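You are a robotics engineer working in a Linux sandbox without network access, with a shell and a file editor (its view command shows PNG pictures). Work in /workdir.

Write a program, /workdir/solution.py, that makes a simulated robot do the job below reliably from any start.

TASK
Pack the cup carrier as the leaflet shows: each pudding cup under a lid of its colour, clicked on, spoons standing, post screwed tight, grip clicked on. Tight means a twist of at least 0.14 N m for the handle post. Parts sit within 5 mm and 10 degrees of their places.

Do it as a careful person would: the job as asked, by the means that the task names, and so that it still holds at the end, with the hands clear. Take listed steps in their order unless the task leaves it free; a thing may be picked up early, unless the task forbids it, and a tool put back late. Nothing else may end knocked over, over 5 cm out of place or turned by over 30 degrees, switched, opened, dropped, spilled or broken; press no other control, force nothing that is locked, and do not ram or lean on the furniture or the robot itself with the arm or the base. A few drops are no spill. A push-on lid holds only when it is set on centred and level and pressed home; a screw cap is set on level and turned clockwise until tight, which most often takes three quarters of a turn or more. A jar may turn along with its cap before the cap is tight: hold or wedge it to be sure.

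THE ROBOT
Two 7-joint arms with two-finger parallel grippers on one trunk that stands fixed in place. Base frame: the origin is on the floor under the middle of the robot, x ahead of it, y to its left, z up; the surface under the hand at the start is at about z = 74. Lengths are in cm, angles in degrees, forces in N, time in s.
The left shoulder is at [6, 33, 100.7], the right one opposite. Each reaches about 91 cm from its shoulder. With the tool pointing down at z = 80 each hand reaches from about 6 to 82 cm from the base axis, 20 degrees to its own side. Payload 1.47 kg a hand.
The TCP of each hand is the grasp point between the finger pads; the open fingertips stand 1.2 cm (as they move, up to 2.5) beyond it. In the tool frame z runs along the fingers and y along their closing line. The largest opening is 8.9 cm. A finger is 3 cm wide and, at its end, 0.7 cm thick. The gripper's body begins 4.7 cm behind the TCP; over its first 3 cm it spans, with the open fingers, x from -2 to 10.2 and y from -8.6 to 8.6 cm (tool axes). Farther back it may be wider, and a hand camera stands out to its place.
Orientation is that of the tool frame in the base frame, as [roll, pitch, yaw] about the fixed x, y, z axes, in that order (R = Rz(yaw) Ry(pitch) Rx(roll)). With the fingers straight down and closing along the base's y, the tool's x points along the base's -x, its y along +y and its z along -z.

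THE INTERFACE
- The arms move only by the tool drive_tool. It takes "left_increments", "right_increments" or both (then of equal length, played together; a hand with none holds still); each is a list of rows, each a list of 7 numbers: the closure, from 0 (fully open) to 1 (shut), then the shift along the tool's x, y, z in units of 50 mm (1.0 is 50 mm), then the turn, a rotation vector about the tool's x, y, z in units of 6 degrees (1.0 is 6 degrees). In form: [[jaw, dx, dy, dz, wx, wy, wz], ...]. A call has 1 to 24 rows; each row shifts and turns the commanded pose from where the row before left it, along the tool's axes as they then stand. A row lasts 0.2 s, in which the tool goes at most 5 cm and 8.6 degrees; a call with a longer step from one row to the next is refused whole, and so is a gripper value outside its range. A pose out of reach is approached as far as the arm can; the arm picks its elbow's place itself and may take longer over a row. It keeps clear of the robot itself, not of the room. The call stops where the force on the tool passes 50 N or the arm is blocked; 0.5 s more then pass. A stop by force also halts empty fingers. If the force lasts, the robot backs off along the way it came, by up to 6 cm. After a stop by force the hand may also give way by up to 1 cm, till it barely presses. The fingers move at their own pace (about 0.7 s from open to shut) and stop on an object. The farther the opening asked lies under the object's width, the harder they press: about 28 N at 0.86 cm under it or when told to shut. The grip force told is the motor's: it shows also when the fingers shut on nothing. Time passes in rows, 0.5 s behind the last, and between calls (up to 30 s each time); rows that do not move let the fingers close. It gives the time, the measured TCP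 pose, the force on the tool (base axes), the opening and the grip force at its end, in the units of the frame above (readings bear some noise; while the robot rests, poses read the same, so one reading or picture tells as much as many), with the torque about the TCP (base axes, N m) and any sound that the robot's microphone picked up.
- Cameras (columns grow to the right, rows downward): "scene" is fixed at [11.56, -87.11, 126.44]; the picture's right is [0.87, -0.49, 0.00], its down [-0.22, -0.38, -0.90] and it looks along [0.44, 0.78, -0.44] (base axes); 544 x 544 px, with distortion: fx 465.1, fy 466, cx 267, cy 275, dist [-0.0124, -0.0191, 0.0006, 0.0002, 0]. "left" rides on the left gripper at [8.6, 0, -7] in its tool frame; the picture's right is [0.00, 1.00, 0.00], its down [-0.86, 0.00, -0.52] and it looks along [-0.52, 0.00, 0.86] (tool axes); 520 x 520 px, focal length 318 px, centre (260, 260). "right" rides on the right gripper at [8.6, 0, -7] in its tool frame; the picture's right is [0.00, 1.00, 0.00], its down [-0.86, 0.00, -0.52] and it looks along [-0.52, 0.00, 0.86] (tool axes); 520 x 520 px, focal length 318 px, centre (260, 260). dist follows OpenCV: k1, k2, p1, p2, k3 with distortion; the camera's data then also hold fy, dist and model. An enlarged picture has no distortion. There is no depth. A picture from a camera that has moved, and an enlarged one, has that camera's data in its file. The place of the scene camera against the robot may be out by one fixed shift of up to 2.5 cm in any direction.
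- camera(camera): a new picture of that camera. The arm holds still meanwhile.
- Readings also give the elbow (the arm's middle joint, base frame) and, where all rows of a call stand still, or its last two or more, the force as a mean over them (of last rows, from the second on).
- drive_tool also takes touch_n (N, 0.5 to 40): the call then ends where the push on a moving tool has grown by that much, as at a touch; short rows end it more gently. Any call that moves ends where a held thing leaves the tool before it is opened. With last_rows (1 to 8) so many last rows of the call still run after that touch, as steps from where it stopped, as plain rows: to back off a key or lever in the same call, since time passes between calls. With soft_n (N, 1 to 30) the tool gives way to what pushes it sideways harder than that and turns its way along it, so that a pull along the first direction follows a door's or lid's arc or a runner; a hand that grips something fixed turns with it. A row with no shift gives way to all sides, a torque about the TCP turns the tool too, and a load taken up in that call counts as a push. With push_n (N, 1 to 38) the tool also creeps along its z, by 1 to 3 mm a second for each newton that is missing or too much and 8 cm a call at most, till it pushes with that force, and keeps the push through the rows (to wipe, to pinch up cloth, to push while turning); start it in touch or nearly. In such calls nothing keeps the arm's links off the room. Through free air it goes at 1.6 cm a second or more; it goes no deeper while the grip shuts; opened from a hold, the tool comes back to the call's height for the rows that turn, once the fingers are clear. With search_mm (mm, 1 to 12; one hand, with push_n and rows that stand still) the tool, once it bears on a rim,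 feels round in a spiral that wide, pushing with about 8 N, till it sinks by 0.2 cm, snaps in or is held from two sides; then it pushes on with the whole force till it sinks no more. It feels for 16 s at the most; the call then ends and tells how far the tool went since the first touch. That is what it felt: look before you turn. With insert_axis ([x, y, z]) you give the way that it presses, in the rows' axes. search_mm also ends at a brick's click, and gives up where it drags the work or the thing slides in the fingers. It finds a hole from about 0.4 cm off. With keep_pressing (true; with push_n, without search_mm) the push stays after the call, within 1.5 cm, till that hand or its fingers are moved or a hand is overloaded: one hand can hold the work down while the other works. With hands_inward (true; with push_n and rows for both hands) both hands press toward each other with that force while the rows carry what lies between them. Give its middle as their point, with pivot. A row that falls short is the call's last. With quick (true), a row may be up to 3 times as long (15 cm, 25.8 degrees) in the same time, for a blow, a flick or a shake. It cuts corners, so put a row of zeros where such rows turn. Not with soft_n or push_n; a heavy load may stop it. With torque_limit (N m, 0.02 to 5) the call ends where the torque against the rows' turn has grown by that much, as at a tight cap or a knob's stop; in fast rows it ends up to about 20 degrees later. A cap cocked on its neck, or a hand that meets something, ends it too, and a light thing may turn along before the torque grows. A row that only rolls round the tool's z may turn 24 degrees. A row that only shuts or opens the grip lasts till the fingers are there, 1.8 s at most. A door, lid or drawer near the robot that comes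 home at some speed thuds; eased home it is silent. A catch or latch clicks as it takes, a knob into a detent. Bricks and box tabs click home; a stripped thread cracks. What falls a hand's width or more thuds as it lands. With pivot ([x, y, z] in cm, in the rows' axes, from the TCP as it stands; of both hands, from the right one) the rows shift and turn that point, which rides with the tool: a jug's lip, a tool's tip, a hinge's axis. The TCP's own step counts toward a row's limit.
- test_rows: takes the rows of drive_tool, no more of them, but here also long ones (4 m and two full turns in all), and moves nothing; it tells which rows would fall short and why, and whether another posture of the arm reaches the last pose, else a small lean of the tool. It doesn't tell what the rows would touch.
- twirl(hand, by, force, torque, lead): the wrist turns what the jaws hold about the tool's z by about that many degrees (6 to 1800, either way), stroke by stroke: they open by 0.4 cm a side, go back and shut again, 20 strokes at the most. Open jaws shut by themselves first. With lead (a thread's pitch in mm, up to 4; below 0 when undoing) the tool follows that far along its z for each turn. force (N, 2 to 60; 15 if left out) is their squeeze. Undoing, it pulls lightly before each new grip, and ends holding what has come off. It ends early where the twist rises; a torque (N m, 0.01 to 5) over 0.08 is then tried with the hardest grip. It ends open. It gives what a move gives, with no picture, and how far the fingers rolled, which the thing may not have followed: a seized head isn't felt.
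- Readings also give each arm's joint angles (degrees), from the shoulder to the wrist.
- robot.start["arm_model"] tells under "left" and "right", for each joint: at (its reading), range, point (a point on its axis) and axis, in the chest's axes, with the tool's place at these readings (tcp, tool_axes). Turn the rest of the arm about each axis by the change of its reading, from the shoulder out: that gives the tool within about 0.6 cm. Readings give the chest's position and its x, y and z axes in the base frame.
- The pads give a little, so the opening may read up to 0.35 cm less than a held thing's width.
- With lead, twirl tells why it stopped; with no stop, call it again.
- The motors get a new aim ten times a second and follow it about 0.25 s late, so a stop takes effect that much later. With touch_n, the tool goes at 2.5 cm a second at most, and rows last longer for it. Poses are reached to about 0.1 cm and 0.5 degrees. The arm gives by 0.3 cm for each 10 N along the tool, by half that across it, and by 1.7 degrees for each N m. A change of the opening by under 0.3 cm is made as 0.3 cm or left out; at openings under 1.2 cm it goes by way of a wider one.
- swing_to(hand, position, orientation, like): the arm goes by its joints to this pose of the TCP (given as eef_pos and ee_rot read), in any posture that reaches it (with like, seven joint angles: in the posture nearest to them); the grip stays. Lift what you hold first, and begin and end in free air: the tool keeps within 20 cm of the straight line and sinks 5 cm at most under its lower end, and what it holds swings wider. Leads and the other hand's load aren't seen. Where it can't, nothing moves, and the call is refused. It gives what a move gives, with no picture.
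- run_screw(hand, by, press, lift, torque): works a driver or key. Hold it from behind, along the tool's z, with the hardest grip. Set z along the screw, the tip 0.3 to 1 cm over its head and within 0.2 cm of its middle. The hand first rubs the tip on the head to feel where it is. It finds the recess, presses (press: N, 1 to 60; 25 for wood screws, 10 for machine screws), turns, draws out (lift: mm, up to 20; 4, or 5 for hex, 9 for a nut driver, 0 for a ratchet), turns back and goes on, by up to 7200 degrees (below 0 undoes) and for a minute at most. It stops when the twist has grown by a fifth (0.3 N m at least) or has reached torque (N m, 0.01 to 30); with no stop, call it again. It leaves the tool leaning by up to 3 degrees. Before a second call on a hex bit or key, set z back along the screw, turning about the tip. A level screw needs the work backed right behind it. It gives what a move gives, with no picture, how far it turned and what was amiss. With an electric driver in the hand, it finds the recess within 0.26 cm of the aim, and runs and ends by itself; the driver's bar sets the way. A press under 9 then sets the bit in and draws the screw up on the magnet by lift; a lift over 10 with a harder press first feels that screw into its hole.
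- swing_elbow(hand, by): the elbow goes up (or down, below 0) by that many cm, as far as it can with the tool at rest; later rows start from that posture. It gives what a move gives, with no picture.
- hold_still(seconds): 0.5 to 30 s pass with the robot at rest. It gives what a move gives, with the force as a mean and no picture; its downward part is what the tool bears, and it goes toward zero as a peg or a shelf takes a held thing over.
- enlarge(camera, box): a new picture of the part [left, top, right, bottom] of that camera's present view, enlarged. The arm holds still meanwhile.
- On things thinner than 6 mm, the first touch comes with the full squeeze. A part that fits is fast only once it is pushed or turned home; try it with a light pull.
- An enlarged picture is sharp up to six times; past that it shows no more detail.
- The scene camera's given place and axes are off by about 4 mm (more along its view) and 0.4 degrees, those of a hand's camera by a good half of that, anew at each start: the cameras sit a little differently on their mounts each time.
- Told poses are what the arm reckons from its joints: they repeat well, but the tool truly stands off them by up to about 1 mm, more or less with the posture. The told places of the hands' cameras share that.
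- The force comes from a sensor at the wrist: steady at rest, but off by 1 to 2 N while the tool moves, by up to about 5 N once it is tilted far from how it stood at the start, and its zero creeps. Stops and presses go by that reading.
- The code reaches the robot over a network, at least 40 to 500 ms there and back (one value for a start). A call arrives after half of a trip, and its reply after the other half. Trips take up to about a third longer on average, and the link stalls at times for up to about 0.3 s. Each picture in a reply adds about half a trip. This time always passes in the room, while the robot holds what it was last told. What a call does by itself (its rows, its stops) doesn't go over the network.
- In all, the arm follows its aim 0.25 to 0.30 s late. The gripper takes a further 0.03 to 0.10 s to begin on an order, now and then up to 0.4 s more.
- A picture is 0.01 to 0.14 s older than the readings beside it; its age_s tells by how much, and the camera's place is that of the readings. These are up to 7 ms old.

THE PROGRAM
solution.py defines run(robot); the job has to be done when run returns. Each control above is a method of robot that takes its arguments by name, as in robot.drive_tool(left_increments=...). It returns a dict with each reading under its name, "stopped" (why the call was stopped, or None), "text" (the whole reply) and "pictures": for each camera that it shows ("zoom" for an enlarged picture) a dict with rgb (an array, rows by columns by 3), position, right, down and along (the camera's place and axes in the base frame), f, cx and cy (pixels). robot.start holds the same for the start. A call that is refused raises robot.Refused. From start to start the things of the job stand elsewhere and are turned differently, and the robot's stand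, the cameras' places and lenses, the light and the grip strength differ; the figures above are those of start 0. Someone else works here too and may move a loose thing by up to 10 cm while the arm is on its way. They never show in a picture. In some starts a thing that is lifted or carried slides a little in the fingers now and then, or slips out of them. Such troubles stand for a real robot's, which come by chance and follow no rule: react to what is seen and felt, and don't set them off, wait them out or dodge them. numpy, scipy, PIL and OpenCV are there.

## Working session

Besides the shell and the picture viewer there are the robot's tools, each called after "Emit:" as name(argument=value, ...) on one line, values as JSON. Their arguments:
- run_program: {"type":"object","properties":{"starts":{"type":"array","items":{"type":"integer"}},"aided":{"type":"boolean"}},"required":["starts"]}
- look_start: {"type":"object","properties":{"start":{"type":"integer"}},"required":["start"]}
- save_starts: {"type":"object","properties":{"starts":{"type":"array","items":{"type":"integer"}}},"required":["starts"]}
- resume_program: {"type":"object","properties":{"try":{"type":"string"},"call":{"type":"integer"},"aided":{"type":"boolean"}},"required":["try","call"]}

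Start 0 reads:
clock: 0.0
left_eef_pos: [35.08, 60.52, 101.23]
left_ee_rot: [180.0, 0.0, 180.0]
left_contact_force: [0.0, 0.0, 0.0]
left_torque: [0.0, 0.0, 0.0]
left_grip_width: 8.89
left_finger_force: 0.0
left_joint angles: [-39.9, -14.8, -3.1, 124.8, -0.8, 70.0, 137.3]
left_elbow: [3.99, 31.72, 130.42]
right_eef_pos: [41.04, -21.38, 107.58]
right_ee_rot: [180.0, 0.1, -179.8]
right_contact_force: [0.0, 0.0, 0.0]
right_torque: [0.0, 0.0, 0.0]
right_grip_width: 8.89
right_finger_force: 0.0
right_joint angles: [78.8, -33.8, -44.6, 119.1, -23.1, 86.6, -139.3]
right_elbow: [7.1, -46.72, 127.08]
chest position: [-0.01, 0.0, 100.69]
chest axes: [[1.0, 0.0004, 0.0], [-0.0004, 1.0, 0.0], [0.0, 0.0, 1.0]]
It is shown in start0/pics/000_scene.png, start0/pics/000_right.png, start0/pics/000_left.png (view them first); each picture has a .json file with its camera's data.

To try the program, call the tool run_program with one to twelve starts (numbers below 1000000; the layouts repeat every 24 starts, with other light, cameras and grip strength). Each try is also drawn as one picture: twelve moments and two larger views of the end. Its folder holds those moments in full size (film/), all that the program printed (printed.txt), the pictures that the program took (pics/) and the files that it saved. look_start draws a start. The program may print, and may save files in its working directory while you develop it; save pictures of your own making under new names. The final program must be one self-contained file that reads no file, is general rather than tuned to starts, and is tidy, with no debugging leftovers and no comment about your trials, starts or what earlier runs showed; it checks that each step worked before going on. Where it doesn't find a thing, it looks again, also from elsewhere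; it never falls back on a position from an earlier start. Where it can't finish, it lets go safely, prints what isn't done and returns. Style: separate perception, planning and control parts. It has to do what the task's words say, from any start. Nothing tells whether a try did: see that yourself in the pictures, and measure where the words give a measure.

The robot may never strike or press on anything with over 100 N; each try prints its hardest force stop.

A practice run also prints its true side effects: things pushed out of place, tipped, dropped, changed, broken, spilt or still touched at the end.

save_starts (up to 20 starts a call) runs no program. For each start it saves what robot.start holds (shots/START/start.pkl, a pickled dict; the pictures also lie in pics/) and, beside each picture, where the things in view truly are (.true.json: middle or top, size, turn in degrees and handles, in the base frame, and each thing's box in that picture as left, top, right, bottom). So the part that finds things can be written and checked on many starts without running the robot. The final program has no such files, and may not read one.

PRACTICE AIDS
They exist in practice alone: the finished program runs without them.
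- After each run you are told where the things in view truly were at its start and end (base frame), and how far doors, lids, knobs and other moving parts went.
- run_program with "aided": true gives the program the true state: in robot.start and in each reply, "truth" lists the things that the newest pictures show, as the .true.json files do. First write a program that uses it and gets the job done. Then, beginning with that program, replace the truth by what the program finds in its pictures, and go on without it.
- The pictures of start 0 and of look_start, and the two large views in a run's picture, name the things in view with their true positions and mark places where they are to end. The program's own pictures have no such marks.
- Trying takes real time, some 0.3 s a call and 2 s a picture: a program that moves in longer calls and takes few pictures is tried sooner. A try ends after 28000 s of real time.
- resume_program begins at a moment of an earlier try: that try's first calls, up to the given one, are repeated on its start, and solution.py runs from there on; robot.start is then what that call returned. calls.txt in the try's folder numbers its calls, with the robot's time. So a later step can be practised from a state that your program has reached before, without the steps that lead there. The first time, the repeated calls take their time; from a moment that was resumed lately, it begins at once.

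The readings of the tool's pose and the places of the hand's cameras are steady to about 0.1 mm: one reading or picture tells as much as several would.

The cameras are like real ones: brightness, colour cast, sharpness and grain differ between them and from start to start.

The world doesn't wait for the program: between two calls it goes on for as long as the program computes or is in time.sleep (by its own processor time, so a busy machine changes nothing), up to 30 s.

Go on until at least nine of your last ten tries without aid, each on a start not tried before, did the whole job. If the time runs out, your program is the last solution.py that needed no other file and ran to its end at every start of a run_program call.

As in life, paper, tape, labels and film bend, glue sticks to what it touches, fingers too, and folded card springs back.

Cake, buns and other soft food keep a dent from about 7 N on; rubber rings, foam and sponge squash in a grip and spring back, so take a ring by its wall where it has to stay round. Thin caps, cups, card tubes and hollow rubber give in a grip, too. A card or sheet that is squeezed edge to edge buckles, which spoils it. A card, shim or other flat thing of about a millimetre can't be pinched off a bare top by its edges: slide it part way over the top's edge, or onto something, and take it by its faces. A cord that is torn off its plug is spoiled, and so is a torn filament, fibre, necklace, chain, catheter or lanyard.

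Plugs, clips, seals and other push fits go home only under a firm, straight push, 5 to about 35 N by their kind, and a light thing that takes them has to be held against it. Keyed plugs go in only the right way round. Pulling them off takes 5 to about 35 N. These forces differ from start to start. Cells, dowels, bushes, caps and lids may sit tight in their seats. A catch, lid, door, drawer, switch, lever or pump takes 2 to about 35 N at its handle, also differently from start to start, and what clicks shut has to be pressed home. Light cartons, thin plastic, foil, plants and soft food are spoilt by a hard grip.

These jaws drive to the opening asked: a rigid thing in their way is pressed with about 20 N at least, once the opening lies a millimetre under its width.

```bash
cd /workdir; ls -laR . | head -50; nproc; free -g; python3 -c "import sys, numpy, scipy, cv2, PIL; print(sys.version, numpy.__version__, scipy.__version__, cv2.__version__, PIL.__version__)"; for f in start0/pics/*.json; do echo $f; cat $f; echo; done
```

```text
.:
total 16
drwxr-xr-x  4 agent agent 4096 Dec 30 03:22 .
drwxr-xr-x 22 root  root  4096 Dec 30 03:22 ..
drwxr-xr-x  2 agent agent 4096 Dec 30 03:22 pics
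drwxr-xr-x  3 agent agent 4096 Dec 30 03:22 start0

./pics:
total 8
drwxr-xr-x 2 agent agent 4096 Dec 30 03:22 .
drwxr-xr-x 4 agent agent 4096 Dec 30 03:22 ..

./start0:
total 12
drwxr-xr-x 3 agent agent 4096 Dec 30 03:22 .
drwxr-xr-x 4 agent agent 4096 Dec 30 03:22 ..
drwxr-xr-x 2 agent agent 4096 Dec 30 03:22 pics

./start0/pics:
total 1060
drwxr-xr-x 2 agent agent   4096 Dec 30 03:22 .
drwxr-xr-x 3 agent agent   4096 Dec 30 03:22 ..
-rw-r--r-- 1 agent agent    190 Jan  1  1970 000_left.json
-rw-r--r-- 1 agent agent 286505 Jan  1  1970 000_left.png
-rw-r--r-- 1 agent agent    195 Jan  1  1970 000_right.json
-rw-r--r-- 1 agent agent 398319 Jan  1  1970 000_right.png
-rw-r--r-- 1 agent agent    274 Jan  1  1970 000_scene.json
-rw-r--r-- 1 agent agent 374814 Jan  1  1970 000_scene.png
2
               total        used        free      shared  buff/cache   available
Mem:               3           0           3           0           0           3
Swap:              0           0           0
3.13.15 (main, Aug  5 2026, 12:25:43) [GCC 15.3.0] 2.3.5 1.16.1 4.12.0 12.3.0
start0/pics/000_left.json
{"position": [26.55, 60.6, 108.24], "right": [0.0005, 1.0, -0.0004], "down": [0.856, -0.0002, 0.517], "along": [0.517, -0.0005, -0.856], "f": 317.7, "cx": 260.0, "cy": 260.0, "age_s": 0.051}
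start0/pics/000_right.json
{"position": [32.56, -21.43, 114.58], "right": [-0.0016, 1.0, -0.0011], "down": [0.8551, 0.002, 0.5184], "along": [0.5184, -0.0001, -0.8551], "f": 317.7, "cx": 260.0, "cy": 260.0, "age_s": 0.035}
start0/pics/000_scene.json
{"position": [11.56, -87.11, 126.44], "right": [0.8694, -0.4941, 0.0], "down": [-0.217, -0.3819, -0.8983], "along": [0.4438, 0.781, -0.4393], "f": 465.1, "cx": 267.0, "cy": 275.0, "fy": 466.0, "dist": [-0.0124, -0.0191, 0.0006, 0.0002, 0], "model": "radial", "age_s": 0.052}
```

View /workdir/start0/pics/000_scene.png

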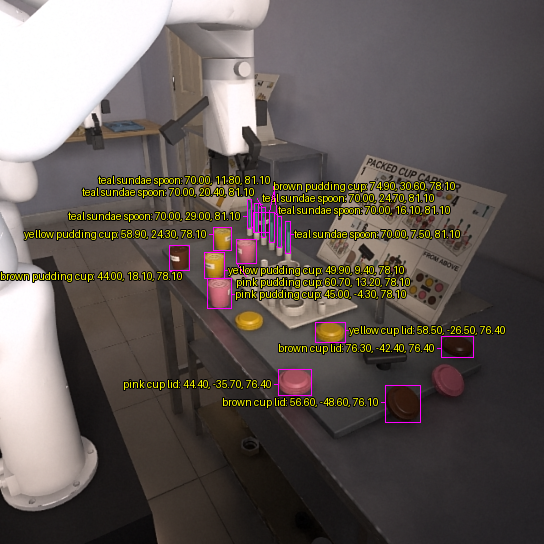

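View /workdir/start0/pics/000_right.png

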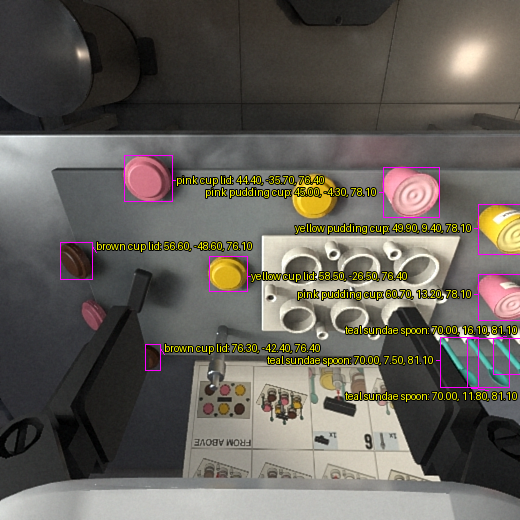

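View /workdir/start0/pics/000_left.png

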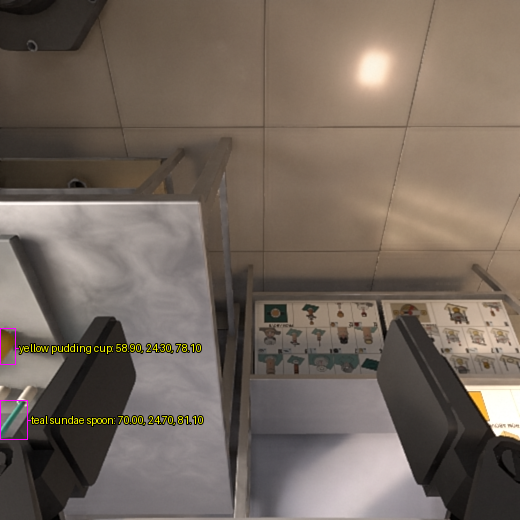

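Emit:
save_starts(starts=[0,1,2,3,4,5,6,7,8,9,10,11])

```text
shots/0: start.pkl, pics/000_scene.true.json, pics/000_right.true.json, pics/000_left.true.json
shots/1: start.pkl, pics/000_scene.true.json, pics/000_right.true.json, pics/000_left.true.json
shots/2: start.pkl, pics/000_scene.true.json, pics/000_right.true.json, pics/000_left.true.json
shots/3: start.pkl, pics/000_scene.true.json, pics/000_right.true.json, pics/000_left.true.json
shots/4: start.pkl, pics/000_scene.true.json, pics/000_right.true.json, pics/000_left.true.json
shots/5: start.pkl, pics/000_scene.true.json, pics/000_right.true.json, pics/000_left.true.json
shots/6: start.pkl, pics/000_scene.true.json, pics/000_right.true.json, pics/000_left.true.json
shots/7: start.pkl, pics/000_scene.true.json, pics/000_right.true.json, pics/000_left.true.json
shots/8: start.pkl, pics/000_scene.true.json, pics/000_right.true.json, pics/000_left.true.json
shots/9: start.pkl, pics/000_scene.true.json, pics/000_right.true.json, pics/000_left.true.json
shots/10: start.pkl, pics/000_scene.true.json, pics/000_right.true.json, pics/000_left.true.json
shots/11: start.pkl, pics/000_scene.true.json, pics/000_right.true.json, pics/000_left.true.json
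```

```bash
cd /workdir; ls -R shots/0; cat shots/0/pics/000_scene.true.json; echo; cat shots/0/pics/000_right.true.json; echo; python3 -c "
import pickle
s=pickle.load(open('shots/0/start.pkl','rb'))
for k,v in s.items():
    if k=='pictures':
        for c,p in v.items():
            print(c,{a:(b.shape if a=='rgb' else b) for a,b in p.items()})
    else: print(k,':',v)
"
```

```text
shots/0:
pics
start.pkl

shots/0/pics:
000_left.json
000_left.png
000_left.true.json
000_right.json
000_right.png
000_right.true.json
000_scene.json
000_scene.png
000_scene.true.json
{"time_s": 0.0, "things": [{"name": "yellow pudding cup", "centre": [49.9, 9.4, 78.1], "size": [5.1, 5.1, 5.0], "yaw": -87.0, "tilt": 0, "foot_top_z": [75.6, 80.6], "box": [204, 252, 224, 278]}, {"name": "teal sundae spoon", "centre": [70.0, 29.0, 81.1], "size": [2.2, 0.8, 11.1], "yaw": -90.0, "tilt": 0, "foot_top_z": [75.6, 86.7], "box": [247, 199, 251, 228]}, {"name": "pink pudding cup", "centre": [60.7, 13.2, 78.1], "size": [5.1, 5.1, 5.0], "yaw": -120.0, "tilt": 0, "foot_top_z": [75.6, 80.6], "box": [236, 239, 256, 263]}, {"name": "teal sundae spoon", "centre": [70.0, 24.7, 81.1], "size": [2.2, 0.8, 11.1], "yaw": -90.0, "tilt": 0, "foot_top_z": [75.6, 86.7], "box": [254, 203, 258, 232]}, {"name": "brown pudding cup", "centre": [44.0, 18.1, 78.1], "size": [5.1, 5.1, 5.0], "yaw": -85.0, "tilt": 0, "foot_top_z": [75.6, 80.6], "box": [169, 245, 189, 270]}, {"name": "teal sundae spoon", "centre": [70.0, 20.4, 81.1], "size": [2.2, 0.8, 11.1], "yaw": -90.0, "tilt": 0, "foot_top_z": [75.6, 86.7], "box": [261, 207, 265, 237]}, {"name": "brown pudding cup", "centre": [74.9, 30.6, 78.1], "size": [5.1, 5.1, 5.0], "yaw": 15.0, "tilt": 0, "foot_top_z": [75.6, 80.6], "box": [253, 212, 269, 232]}, {"name": "teal sundae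 spoon", "centre": [70.0, 16.1, 81.1], "size": [2.2, 0.8, 11.1], "yaw": -90.0, "tilt": 0, "foot_top_z": [75.6, 86.7], "box": [269, 212, 274, 242]}, {"name": "yellow pudding cup", "centre": [58.9, 24.3, 78.1], "size": [5.1, 5.1, 5.0], "yaw": 56.0, "tilt": 0, "foot_top_z": [75.6, 80.6], "box": [213, 227, 231, 250]}, {"name": "teal sundae spoon", "centre": [70.0, 11.8, 81.1], "size": [2.2, 0.8, 11.1], "yaw": -90.0, "tilt": 0, "foot_top_z": [75.6, 86.7], "box": [277, 216, 281, 247]}, {"name": "pink pudding cup", "centre": [45.0, -4.3, 78.1], "size": [5.1, 5.1, 5.0], "yaw": 88.0, "tilt": 0, "foot_top_z": [75.6, 80.6], "box": [207, 278, 231, 308]}, {"name": "teal sundae spoon", "centre": [70.0, 7.5, 81.1], "size": [2.2, 0.8, 11.1], "yaw": -90.0, "tilt": 0, "foot_top_z": [75.6, 86.7], "box": [285, 221, 290, 253]}, {"name": "yellow cup lid", "centre": [58.5, -26.5, 76.4], "size": [5.6, 5.6, 1.6], "yaw": -90.0, "tilt": 0, "foot_top_z": [75.6, 77.2], "box": [315, 322, 345, 342]}, {"name": "pink cup lid", "centre": [44.4, -35.7, 76.4], "size": [5.6, 5.6, 1.6], "yaw": -67.0, "tilt": 0, "foot_top_z": [75.6, 77.2], "box": [278, 369, 311, 395]}, {"name": "brown cup lid", "centre": [76.3, -42.4, 76.4], "size": [5.6, 5.6, 1.6], "yaw": 27.0, "tilt": 0, "foot_top_z": [75.6, 77.2], "box": [441, 336, 473, 357]}, {"name": "brown cup lid", "centre": [56.6, -48.6, 76.1], "size": [5.6, 5.6, 1.6], "yaw": -178.0, "tilt": 32, "foot_top_z": [73.9, 78.4], "box": [385, 385, 420, 422]}]}
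{"time_s": 0.0, "things": [{"name": "yellow pudding cup", "centre": [49.9, 9.4, 78.1], "size": [5.1, 5.1, 5.0], "yaw": -87.0, "tilt": 0, "foot_top_z": [75.6, 80.6], "box": [478, 204, 520, 254]}, {"name": "teal sundae spoon", "centre": [70.0, 29.0, 81.1], "size": [2.2, 0.8, 11.1], "yaw": -90.0, "tilt": 0, "foot_top_z": [75.6, 86.7]}, {"name": "pink pudding cup", "centre": [60.7, 13.2, 78.1], "size": [5.1, 5.1, 5.0], "yaw": -120.0, "tilt": 0, "foot_top_z": [75.6, 80.6], "box": [478, 274, 520, 320]}, {"name": "teal sundae spoon", "centre": [70.0, 24.7, 81.1], "size": [2.2, 0.8, 11.1], "yaw": -90.0, "tilt": 0, "foot_top_z": [75.6, 86.7]}, {"name": "brown pudding cup", "centre": [44.0, 18.1, 78.1], "size": [5.1, 5.1, 5.0], "yaw": -85.0, "tilt": 0, "foot_top_z": [75.6, 80.6]}, {"name": "teal sundae spoon", "centre": [70.0, 20.4, 81.1], "size": [2.2, 0.8, 11.1], "yaw": -90.0, "tilt": 0, "foot_top_z": [75.6, 86.7]}, {"name": "brown pudding cup", "centre": [74.9, 30.6, 78.1], "size": [5.1, 5.1, 5.0], "yaw": 15.0, "tilt": 0, "foot_top_z": [75.6, 80.6]}, {"name": "teal sundae spoon", "centre": [70.0, 16.1, 81.1], "size": [2.2, 0.8, 11.1], "yaw": -90.0, "tilt": 0, "foot_top_z": [75.6, 86.7], "box": [493, 338, 520, 374]}, {"name": "yellow pudding cup", "centre": [58.9, 24.3, 78.1], "size": [5.1, 5.1, 5.0], "yaw": 56.0, "tilt": 0, "foot_top_z": [75.6, 80.6]}, {"name": "teal sundae spoon", "centre": [70.0, 11.8, 81.1], "size": [2.2, 0.8, 11.1], "yaw": -90.0, "tilt": 0, "foot_top_z": [75.6, 86.7], "box": [467, 338, 509, 387]}, {"name": "pink pudding cup", "centre": [45.0, -4.3, 78.1], "size": [5.1, 5.1, 5.0], "yaw": 88.0, "tilt": 0, "foot_top_z": [75.6, 80.6], "box": [383, 167, 439, 217]}, {"name": "teal sundae spoon", "centre": [70.0, 7.5, 81.1], "size": [2.2, 0.8, 11.1], "yaw": -90.0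, "tilt": 0, "foot_top_z": [75.6, 86.7], "box": [440, 337, 478, 387]}, {"name": "yellow cup lid", "centre": [58.5, -26.5, 76.4], "size": [5.6, 5.6, 1.6], "yaw": -90.0, "tilt": 0, "foot_top_z": [75.6, 77.2], "box": [209, 256, 247, 291]}, {"name": "pink cup lid", "centre": [44.4, -35.7, 76.4], "size": [5.6, 5.6, 1.6], "yaw": -67.0, "tilt": 0, "foot_top_z": [75.6, 77.2], "box": [124, 155, 172, 201]}, {"name": "brown cup lid", "centre": [76.3, -42.4, 76.4], "size": [5.6, 5.6, 1.6], "yaw": 27.0, "tilt": 0, "foot_top_z": [75.6, 77.2], "box": [145, 344, 160, 370]}, {"name": "brown cup lid", "centre": [56.6, -48.6, 76.1], "size": [5.6, 5.6, 1.6], "yaw": -178.0, "tilt": 32, "foot_top_z": [73.9, 78.4], "box": [60, 242, 92, 279]}]}
stopped : None
text : clock: 0.0
left_eef_pos: [35.08, 60.52, 101.23]
left_ee_rot: [180.0, 0.0, 180.0]
left_contact_force: [0.0, 0.0, 0.0]
left_torque: [0.0, 0.0, 0.0]
left_grip_width: 8.89
left_finger_force: 0.0
left_joint angles: [-39.9, -14.8, -3.1, 124.8, -0.8, 70.0, 137.3]
left_elbow: [3.99, 31.72, 130.42]
right_eef_pos: [41.04, -21.38, 107.58]
right_ee_rot: [180.0, 0.1, -179.8]
right_contact_force: [0.0, 0.0, 0.0]
right_torque: [0.0, 0.0, 0.0]
right_grip_width: 8.89
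right_finger_force: 0.0
right_joint angles: [78.8, -33.8, -44.6, 119.1, -23.1, 86.6, -139.3]
right_elbow: [7.1, -46.72, 127.08]
chest position: [-0.01, 0.0, 100.69]
chest axes: [[1.0, 0.0004, 0.0], [-0.0004, 1.0, 0.0], [0.0, 0.0, 1.0]]
clock : 0.0
left_eef_pos : [35.08, 60.52, 101.23]
left_ee_rot : [180.0, 0.0, 180.0]
left_contact_force : [0.0, 0.0, 0.0]
left_torque : [0.0, 0.0, 0.0]
left_grip_width : 8.89
left_finger_force : 0.0
left_joint angles : [-39.9, -14.8, -3.1, 124.8, -0.8, 70.0, 137.3]
left_elbow : [3.99, 31.72, 130.42]
right_eef_pos : [41.04, -21.38, 107.58]
right_ee_rot : [180.0, 0.1, -179.8]
right_contact_force : [0.0, 0.0, 0.0]
right_torque : [0.0, 0.0, 0.0]
right_grip_width : 8.89
right_finger_force : 0.0
right_joint angles : [78.8, -33.8, -44.6, 119.1, -23.1, 86.6, -139.3]
right_elbow : [7.1, -46.72, 127.08]
chest position : [-0.01, 0.0, 100.69]
chest axes : [[1.0, 0.0004, 0.0], [-0.0004, 1.0, 0.0], [0.0, 0.0, 1.0]]
scene {'position': array([ 11.56, -87.11, 126.44]), 'right': array([ 0.8694, -0.4941,  0.    ]), 'down': array([-0.217 , -0.3819, -0.8983]), 'along': array([ 0.4438,  0.781 , -0.4393]), 'f': 465.1, 'cx': 267.0, 'cy': 275.0, 'fy': 466.0, 'dist': array([-0.0124, -0.0191,  0.0006,  0.0002,  0.    ]), 'model': 'radial', 'age_s': 0.052, 'rgb': (544, 544, 3)}
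right {'position': array([ 32.56, -21.43, 114.58]), 'right': array([-0.0016,  1.    , -0.0011]), 'down': array([0.8551, 0.002 , 0.5184]), 'along': array([ 5.184e-01, -1.000e-04, -8.551e-01]), 'f': 317.7, 'cx': 260.0, 'cy': 260.0, 'age_s': 0.035, 'rgb': (520, 520, 3)}
left {'position': array([ 26.55,  60.6 , 108.24]), 'right': array([ 5.e-04,  1.e+00, -4.e-04]), 'down': array([ 8.56e-01, -2.00e-04,  5.17e-01]), 'along': array([ 5.17e-01, -5.00e-04, -8.56e-01]), 'f': 317.7, 'cx': 260.0, 'cy': 260.0, 'age_s': 0.051, 'rgb': (520, 520, 3)}
arm_model : {'left': {'at': [-39.93, -14.78, -3.15, 124.81, -0.84, 69.95, 137.31], 'range': [[-175.0, 175.0], [-116.0, 118.0], [-175.0, 175.0], [-3.0, 181.0], [-175.0, 175.0], [-95.0, 178.0], [-175.0, 175.0]], 'point': [[6.0, 33.0, 0.0], [6.0, 33.0, 0.0], [0.27, 28.2, 28.33], [3.97, 31.68, 29.67], [29.5, 55.37, 25.21], [29.5, 55.37, 25.21], [35.09, 60.52, 15.5]], 'axis': [[0.0, 0.0, -1.0], [-0.6418, 0.7669, 0.0], [0.1956, 0.1637, -0.9669], [-0.6816, 0.7316, -0.014], [-0.6906, -0.6368, 0.3428], [-0.6779, 0.7351, -0.0002], [-0.0001, 0.0002, 1.0]], 'slides': [False, False, False, False, False, False, False], 'tcp': [35.09, 60.52, 0.53], 'tool_axes': [[-1.0, 0.0002, -0.0001], [0.0002, 1.0, -0.0002], [0.0001, -0.0002, -1.0]]}, 'right': {'at': [78.76, -33.79, -44.64, 119.08, -23.14, 86.63, -139.33], 'range': [[-175.0, 175.0], [-116.0, 118.0], [-175.0, 175.0], [-3.0, 181.0], [-175.0, 175.0], [-95.0, 178.0], [-175.0, 175.0]], 'point': [[6.0, -33.0, 0.0], [6.0, -33.0, 0.0], [2.82, -48.98, 24.35], [7.05, -46.66, 26.43], [35.23, -26.34, 31.56], [35.23, -26.34, 31.56], [41.0, -21.38, 21.86]], 'axis': [[0.0, 0.0, 1.0], [-0.9808, 0.1949, 0.0], [-0.1084, -0.5455, 0.8311], [-0.584, 0.7114, 0.3908], [0.7557, 0.6523, -0.0582], [-0.6535, 0.7569, -0.0016], [0.0016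, -0.0008, -1.0]], 'slides': [False, False, False, False, False, False, False], 'tcp': [41.02, -21.39, 6.88], 'tool_axes': [[-1.0, -0.0024, -0.0016], [-0.0024, 1.0, -0.0008], [0.0016, -0.0008, -1.0]]}}
```

Emit:
save_starts(starts=[12,13,14,15,16,17,18,19,20,21,22,23])

```text
shots/12: start.pkl, pics/000_scene.true.json, pics/000_right.true.json, pics/000_left.true.json
shots/13: start.pkl, pics/000_scene.true.json, pics/000_right.true.json, pics/000_left.true.json
shots/14: start.pkl, pics/000_scene.true.json, pics/000_right.true.json, pics/000_left.true.json
shots/15: start.pkl, pics/000_scene.true.json, pics/000_right.true.json, pics/000_left.true.json
shots/16: start.pkl, pics/000_scene.true.json, pics/000_right.true.json, pics/000_left.true.json
shots/17: start.pkl, pics/000_scene.true.json, pics/000_right.true.json, pics/000_left.true.json
shots/18: start.pkl, pics/000_scene.true.json, pics/000_right.true.json, pics/000_left.true.json
shots/19: start.pkl, pics/000_scene.true.json, pics/000_right.true.json, pics/000_left.true.json
shots/20: start.pkl, pics/000_scene.true.json, pics/000_right.true.json, pics/000_left.true.json
shots/21: start.pkl, pics/000_scene.true.json, pics/000_right.true.json, pics/000_left.true.json
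shots/22: start.pkl, pics/000_scene.true.json, pics/000_right.true.json, pics/000_left.true.json
shots/23: start.pkl, pics/000_scene.true.json, pics/000_right.true.json, pics/000_left.true.json
```

```bash
cd /workdir; mkdir -p dev view; cat > dev/mont.py <<'E'
import sys,cv2,numpy as np
def mont(imgs,cols,out,scale=1.0,labels=None):
    ims=[]
    for k,i in enumerate(imgs):
        im=cv2.imread(i) if isinstance(i,str) else i.copy()
        if scale!=1: im=cv2.resize(im,None,fx=scale,fy=scale,interpolation=cv2.INTER_CUBIC if scale>1 else cv2.INTER_AREA)
        lab=labels[k] if labels else (i.split('/')[-1][:-4] if isinstance(i,str) else '')
        cv2.putText(im,str(lab),(4,16),0,0.5,(0,255,0),1)
        ims.append(im)
    h=max(i.shape[0] for i in ims);w=max(i.shape[1] for i in ims)
    rows=(len(ims)+cols-1)//cols
    M=np.zeros((rows*h,cols*w,3),np.uint8)
    for k,i in enumerate(ims):
        M[k//cols*h:k//cols*h+i.shape[0],k%cols*w:k%cols*w+i.shape[1]]=i
    cv2.imwrite(out,M)
if __name__=='__main__':
    mont(sys.argv[4:],int(sys.argv[2]),sys.argv[1],float(sys.argv[3]))
E
python3 - <<'E'
import sys; sys.path.insert(0,'dev')
from mont import *
mont([f'shots/{i}/pics/000_scene.png' for i in range(12)],4,'view/s0.png',0.9,list(range(12)))
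mont([f'shots/{i}/pics/000_scene.png' for i in range(12,24)],4,'view/s1.png',0.9,list(range(12,24)))
mont([f'shots/{i}/pics/000_right.png' for i in range(12)],4,'view/r0.png',0.9,list(range(12)))
import pickle,json
names=set()
for i in range(24):
    s=pickle.load(open(f'shots/{i}/start.pkl','rb'))
    print(i,s['left_eef_pos'],s['right_eef_pos'],s['left_ee_rot'],s['right_ee_rot'],s['chest position'],s['pictures']['scene']['position'],s['pictures']['scene']['f'],s['pictures']['right']['f'],s['pictures']['left']['f'],s['pictures']['right']['rgb'].shape)
    for c in ('scene','left','right'):
        for t in json.load(open(f'shots/{i}/pics/000_{c}.true.json'))['things']: names.add((t['name'],tuple(t['size'])))
print(names)
E
```

```text
0 [35.08, 60.52, 101.23] [41.04, -21.38, 107.58] [180.0, 0.0, 180.0] [180.0, 0.1, -179.8] [-0.01, 0.0, 100.69] [ 11.56 -87.11 126.44] 465.1 317.7 317.7 (520, 520, 3)
1 [35.82, 15.82, 108.66] [43.1, -16.84, 107.16] [179.9, 0.0, 180.0] [180.0, 0.0, -180.0] [-0.0, 0.0, 100.7] [ -0.32  64.46 108.31] 522.2 317.7 317.7 (520, 520, 3)
2 [36.96, 27.86, 109.85] [38.45, -7.32, 109.15] [-180.0, 0.0, 180.0] [180.0, 0.0, -179.9] [0.0, 0.02, 100.69] [  2.87  74.71 116.59] 574.1 317.7 317.7 (520, 520, 3)
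3 [44.5, 23.33, 105.73] [37.69, -10.52, 106.73] [-179.9, 0.0, 179.9] [-180.0, 0.0, 180.0] [0.0, 0.01, 100.72] [ 12.84  77.4  121.14] 565.7 317.7 317.7 (520, 520, 3)
4 [43.24, 16.35, 105.64] [40.75, -21.98, 104.74] [179.9, 0.0, 179.9] [180.0, 0.1, 180.0] [-0.01, -0.0, 100.71] [ 19.79  70.41 113.44] 462.0 317.7 317.7 (520, 520, 3)
5 [34.8, 30.55, 109.89] [46.15, -3.8, 101.58] [180.0, 0.1, -179.9] [-179.8, -0.1, 180.0] [0.0, 0.0, 100.7] [ -7.57 153.34 132.59] 727.5 317.7 317.7 (520, 520, 3)
6 [41.85, 19.92, 104.75] [43.03, -17.03, 104.91] [-180.0, 0.0, -179.8] [-180.0, 0.0, 179.9] [-0.01, -0.01, 100.71] [  5.24 145.36 119.87] 727.5 317.7 317.7 (520, 520, 3)
7 [46.57, 64.9, 100.42] [42.68, -26.48, 100.47] [179.9, 0.0, 180.0] [-180.0, 0.0, 180.0] [-0.0, 0.01, 100.69] [-23.19 123.24 115.05] 727.5 317.7 317.7 (520, 520, 3)
8 [45.52, 66.19, 100.11] [35.34, -16.97, 110.48] [180.0, 0.0, -180.0] [-180.0, 0.0, -180.0] [-0.0, -0.01, 100.72] [ -7.39 -69.39 113.91] 591.0 317.7 317.7 (520, 520, 3)
9 [55.91, 31.43, 102.86] [42.67, -17.92, 104.96] [180.0, 0.0, -179.9] [-179.9, 0.0, 180.0] [0.01, -0.01, 100.7] [  4.82 -81.31 112.99] 491.1 317.7 317.7 (520, 520, 3)
10 [41.19, 21.1, 108.13] [37.69, -10.43, 110.1] [-179.6, 0.1, -179.8] [180.0, -0.1, -180.0] [0.01, 0.01, 100.69] [  0.65  62.25 126.82] 432.7 317.7 317.7 (520, 520, 3)
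11 [41.58, 20.24, 106.54] [34.41, -18.65, 110.46] [180.0, 0.0, -180.0] [180.0, 0.0, 180.0] [-0.01, -0.01, 100.72] [  1.44 -77.01 118.11] 453.3 317.7 317.7 (520, 520, 3)
12 [27.52, 66.77, 100.11] [38.45, -7.42, 110.0] [-180.0, 0.0, -180.0] [-180.0, 0.0, 180.0] [0.0, -0.01, 100.71] [ -0.64 -68.   124.49] 531.6 317.7 317.7 (520, 520, 3)
13 [51.27, 7.78, 108.65] [38.19, -26.17, 110.49] [180.0, 0.0, -179.9] [-179.9, 0.1, -180.0] [-0.03, -0.01, 100.7] [  9.78  69.77 115.3 ] 505.1 317.7 317.7 (520, 520, 3)
14 [48.63, 62.09, 100.64] [48.41, -23.86, 101.35] [180.0, 0.0, 180.0] [-180.0, 0.1, 180.0] [-0.01, 0.0, 100.71] [  3.6   97.89 116.24] 605.2 317.7 317.7 (520, 520, 3)
15 [33.92, 61.68, 103.08] [43.93, -14.52, 101.97] [-180.0, 0.0, 179.9] [-180.0, 0.0, -180.0] [-0.0, -0.01, 100.71] [ 11.42 -71.87 132.06] 609.1 317.7 317.7 (520, 520, 3)
16 [41.36, 20.62, 103.72] [37.19, -12.29, 108.72] [-179.9, -0.1, -180.0] [180.0, 0.0, 180.0] [0.0, 0.01, 100.68] [ 12.44 -92.08 123.17] 492.9 317.7 317.7 (520, 520, 3)
17 [39.38, 36.05, 110.36] [38.94, -4.17, 110.06] [-180.0, 0.0, -179.9] [-180.0, 0.0, -180.0] [0.0, -0.01, 100.69] [  4.46 -76.62 126.09] 584.5 317.7 317.7 (520, 520, 3)
18 [49.28, 20.55, 99.82] [42.55, -18.24, 105.24] [-180.0, 0.1, 180.0] [-180.0, 0.1, -180.0] [-0.01, -0.0, 100.7] [ 34.07  81.5  111.87] 553.3 317.7 317.7 (520, 520, 3)
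19 [47.12, 25.02, 101.26] [41.6, -20.29, 101.69] [-179.7, -0.1, -179.9] [180.0, 0.0, -179.9] [-0.0, 0.0, 100.69] [ 43.88  83.38 119.6 ] 471.2 317.7 317.7 (520, 520, 3)
20 [41.46, 20.62, 102.77] [43.83, -14.58, 99.68] [-180.0, 0.1, -179.9] [180.0, -0.1, -179.8] [-0.01, 0.01, 100.7] [ 24.42  77.77 130.84] 544.5 317.7 317.7 (520, 520, 3)
21 [33.64, 61.97, 110.45] [44.31, -13.38, 105.53] [-180.0, -0.1, 180.0] [179.9, 0.0, 180.0] [0.0, -0.0, 100.71] [  4.16  93.59 120.42] 663.4 317.7 317.7 (520, 520, 3)
22 [44.53, 12.65, 103.59] [42.6, -32.12, 100.6] [180.0, 0.0, -179.9] [-180.0, 0.0, -179.9] [-0.01, -0.01, 100.7] [  9.07  92.63 137.48] 727.5 317.7 317.7 (520, 520, 3)
23 [33.67, 61.94, 108.78] [43.78, -14.89, 100.84] [180.0, 0.0, -179.9] [180.0, 0.0, -180.0] [0.01, 0.01, 100.71] [  1.66 -73.21 126.06] 548.8 317.7 317.7 (520, 520, 3)
{('brown pudding cup', (5.1, 5.1, 5.0)), ('teal sundae spoon', (2.2, 0.8, 11.1)), ('pink pudding cup', (5.1, 5.1, 5.0)), ('yellow cup lid', (5.6, 5.6, 1.6)), ('yellow pudding cup', (5.1, 5.1, 5.0)), ('brown cup lid', (5.6, 5.6, 1.6)), ('pink cup lid', (5.6, 5.6, 1.6))}
```

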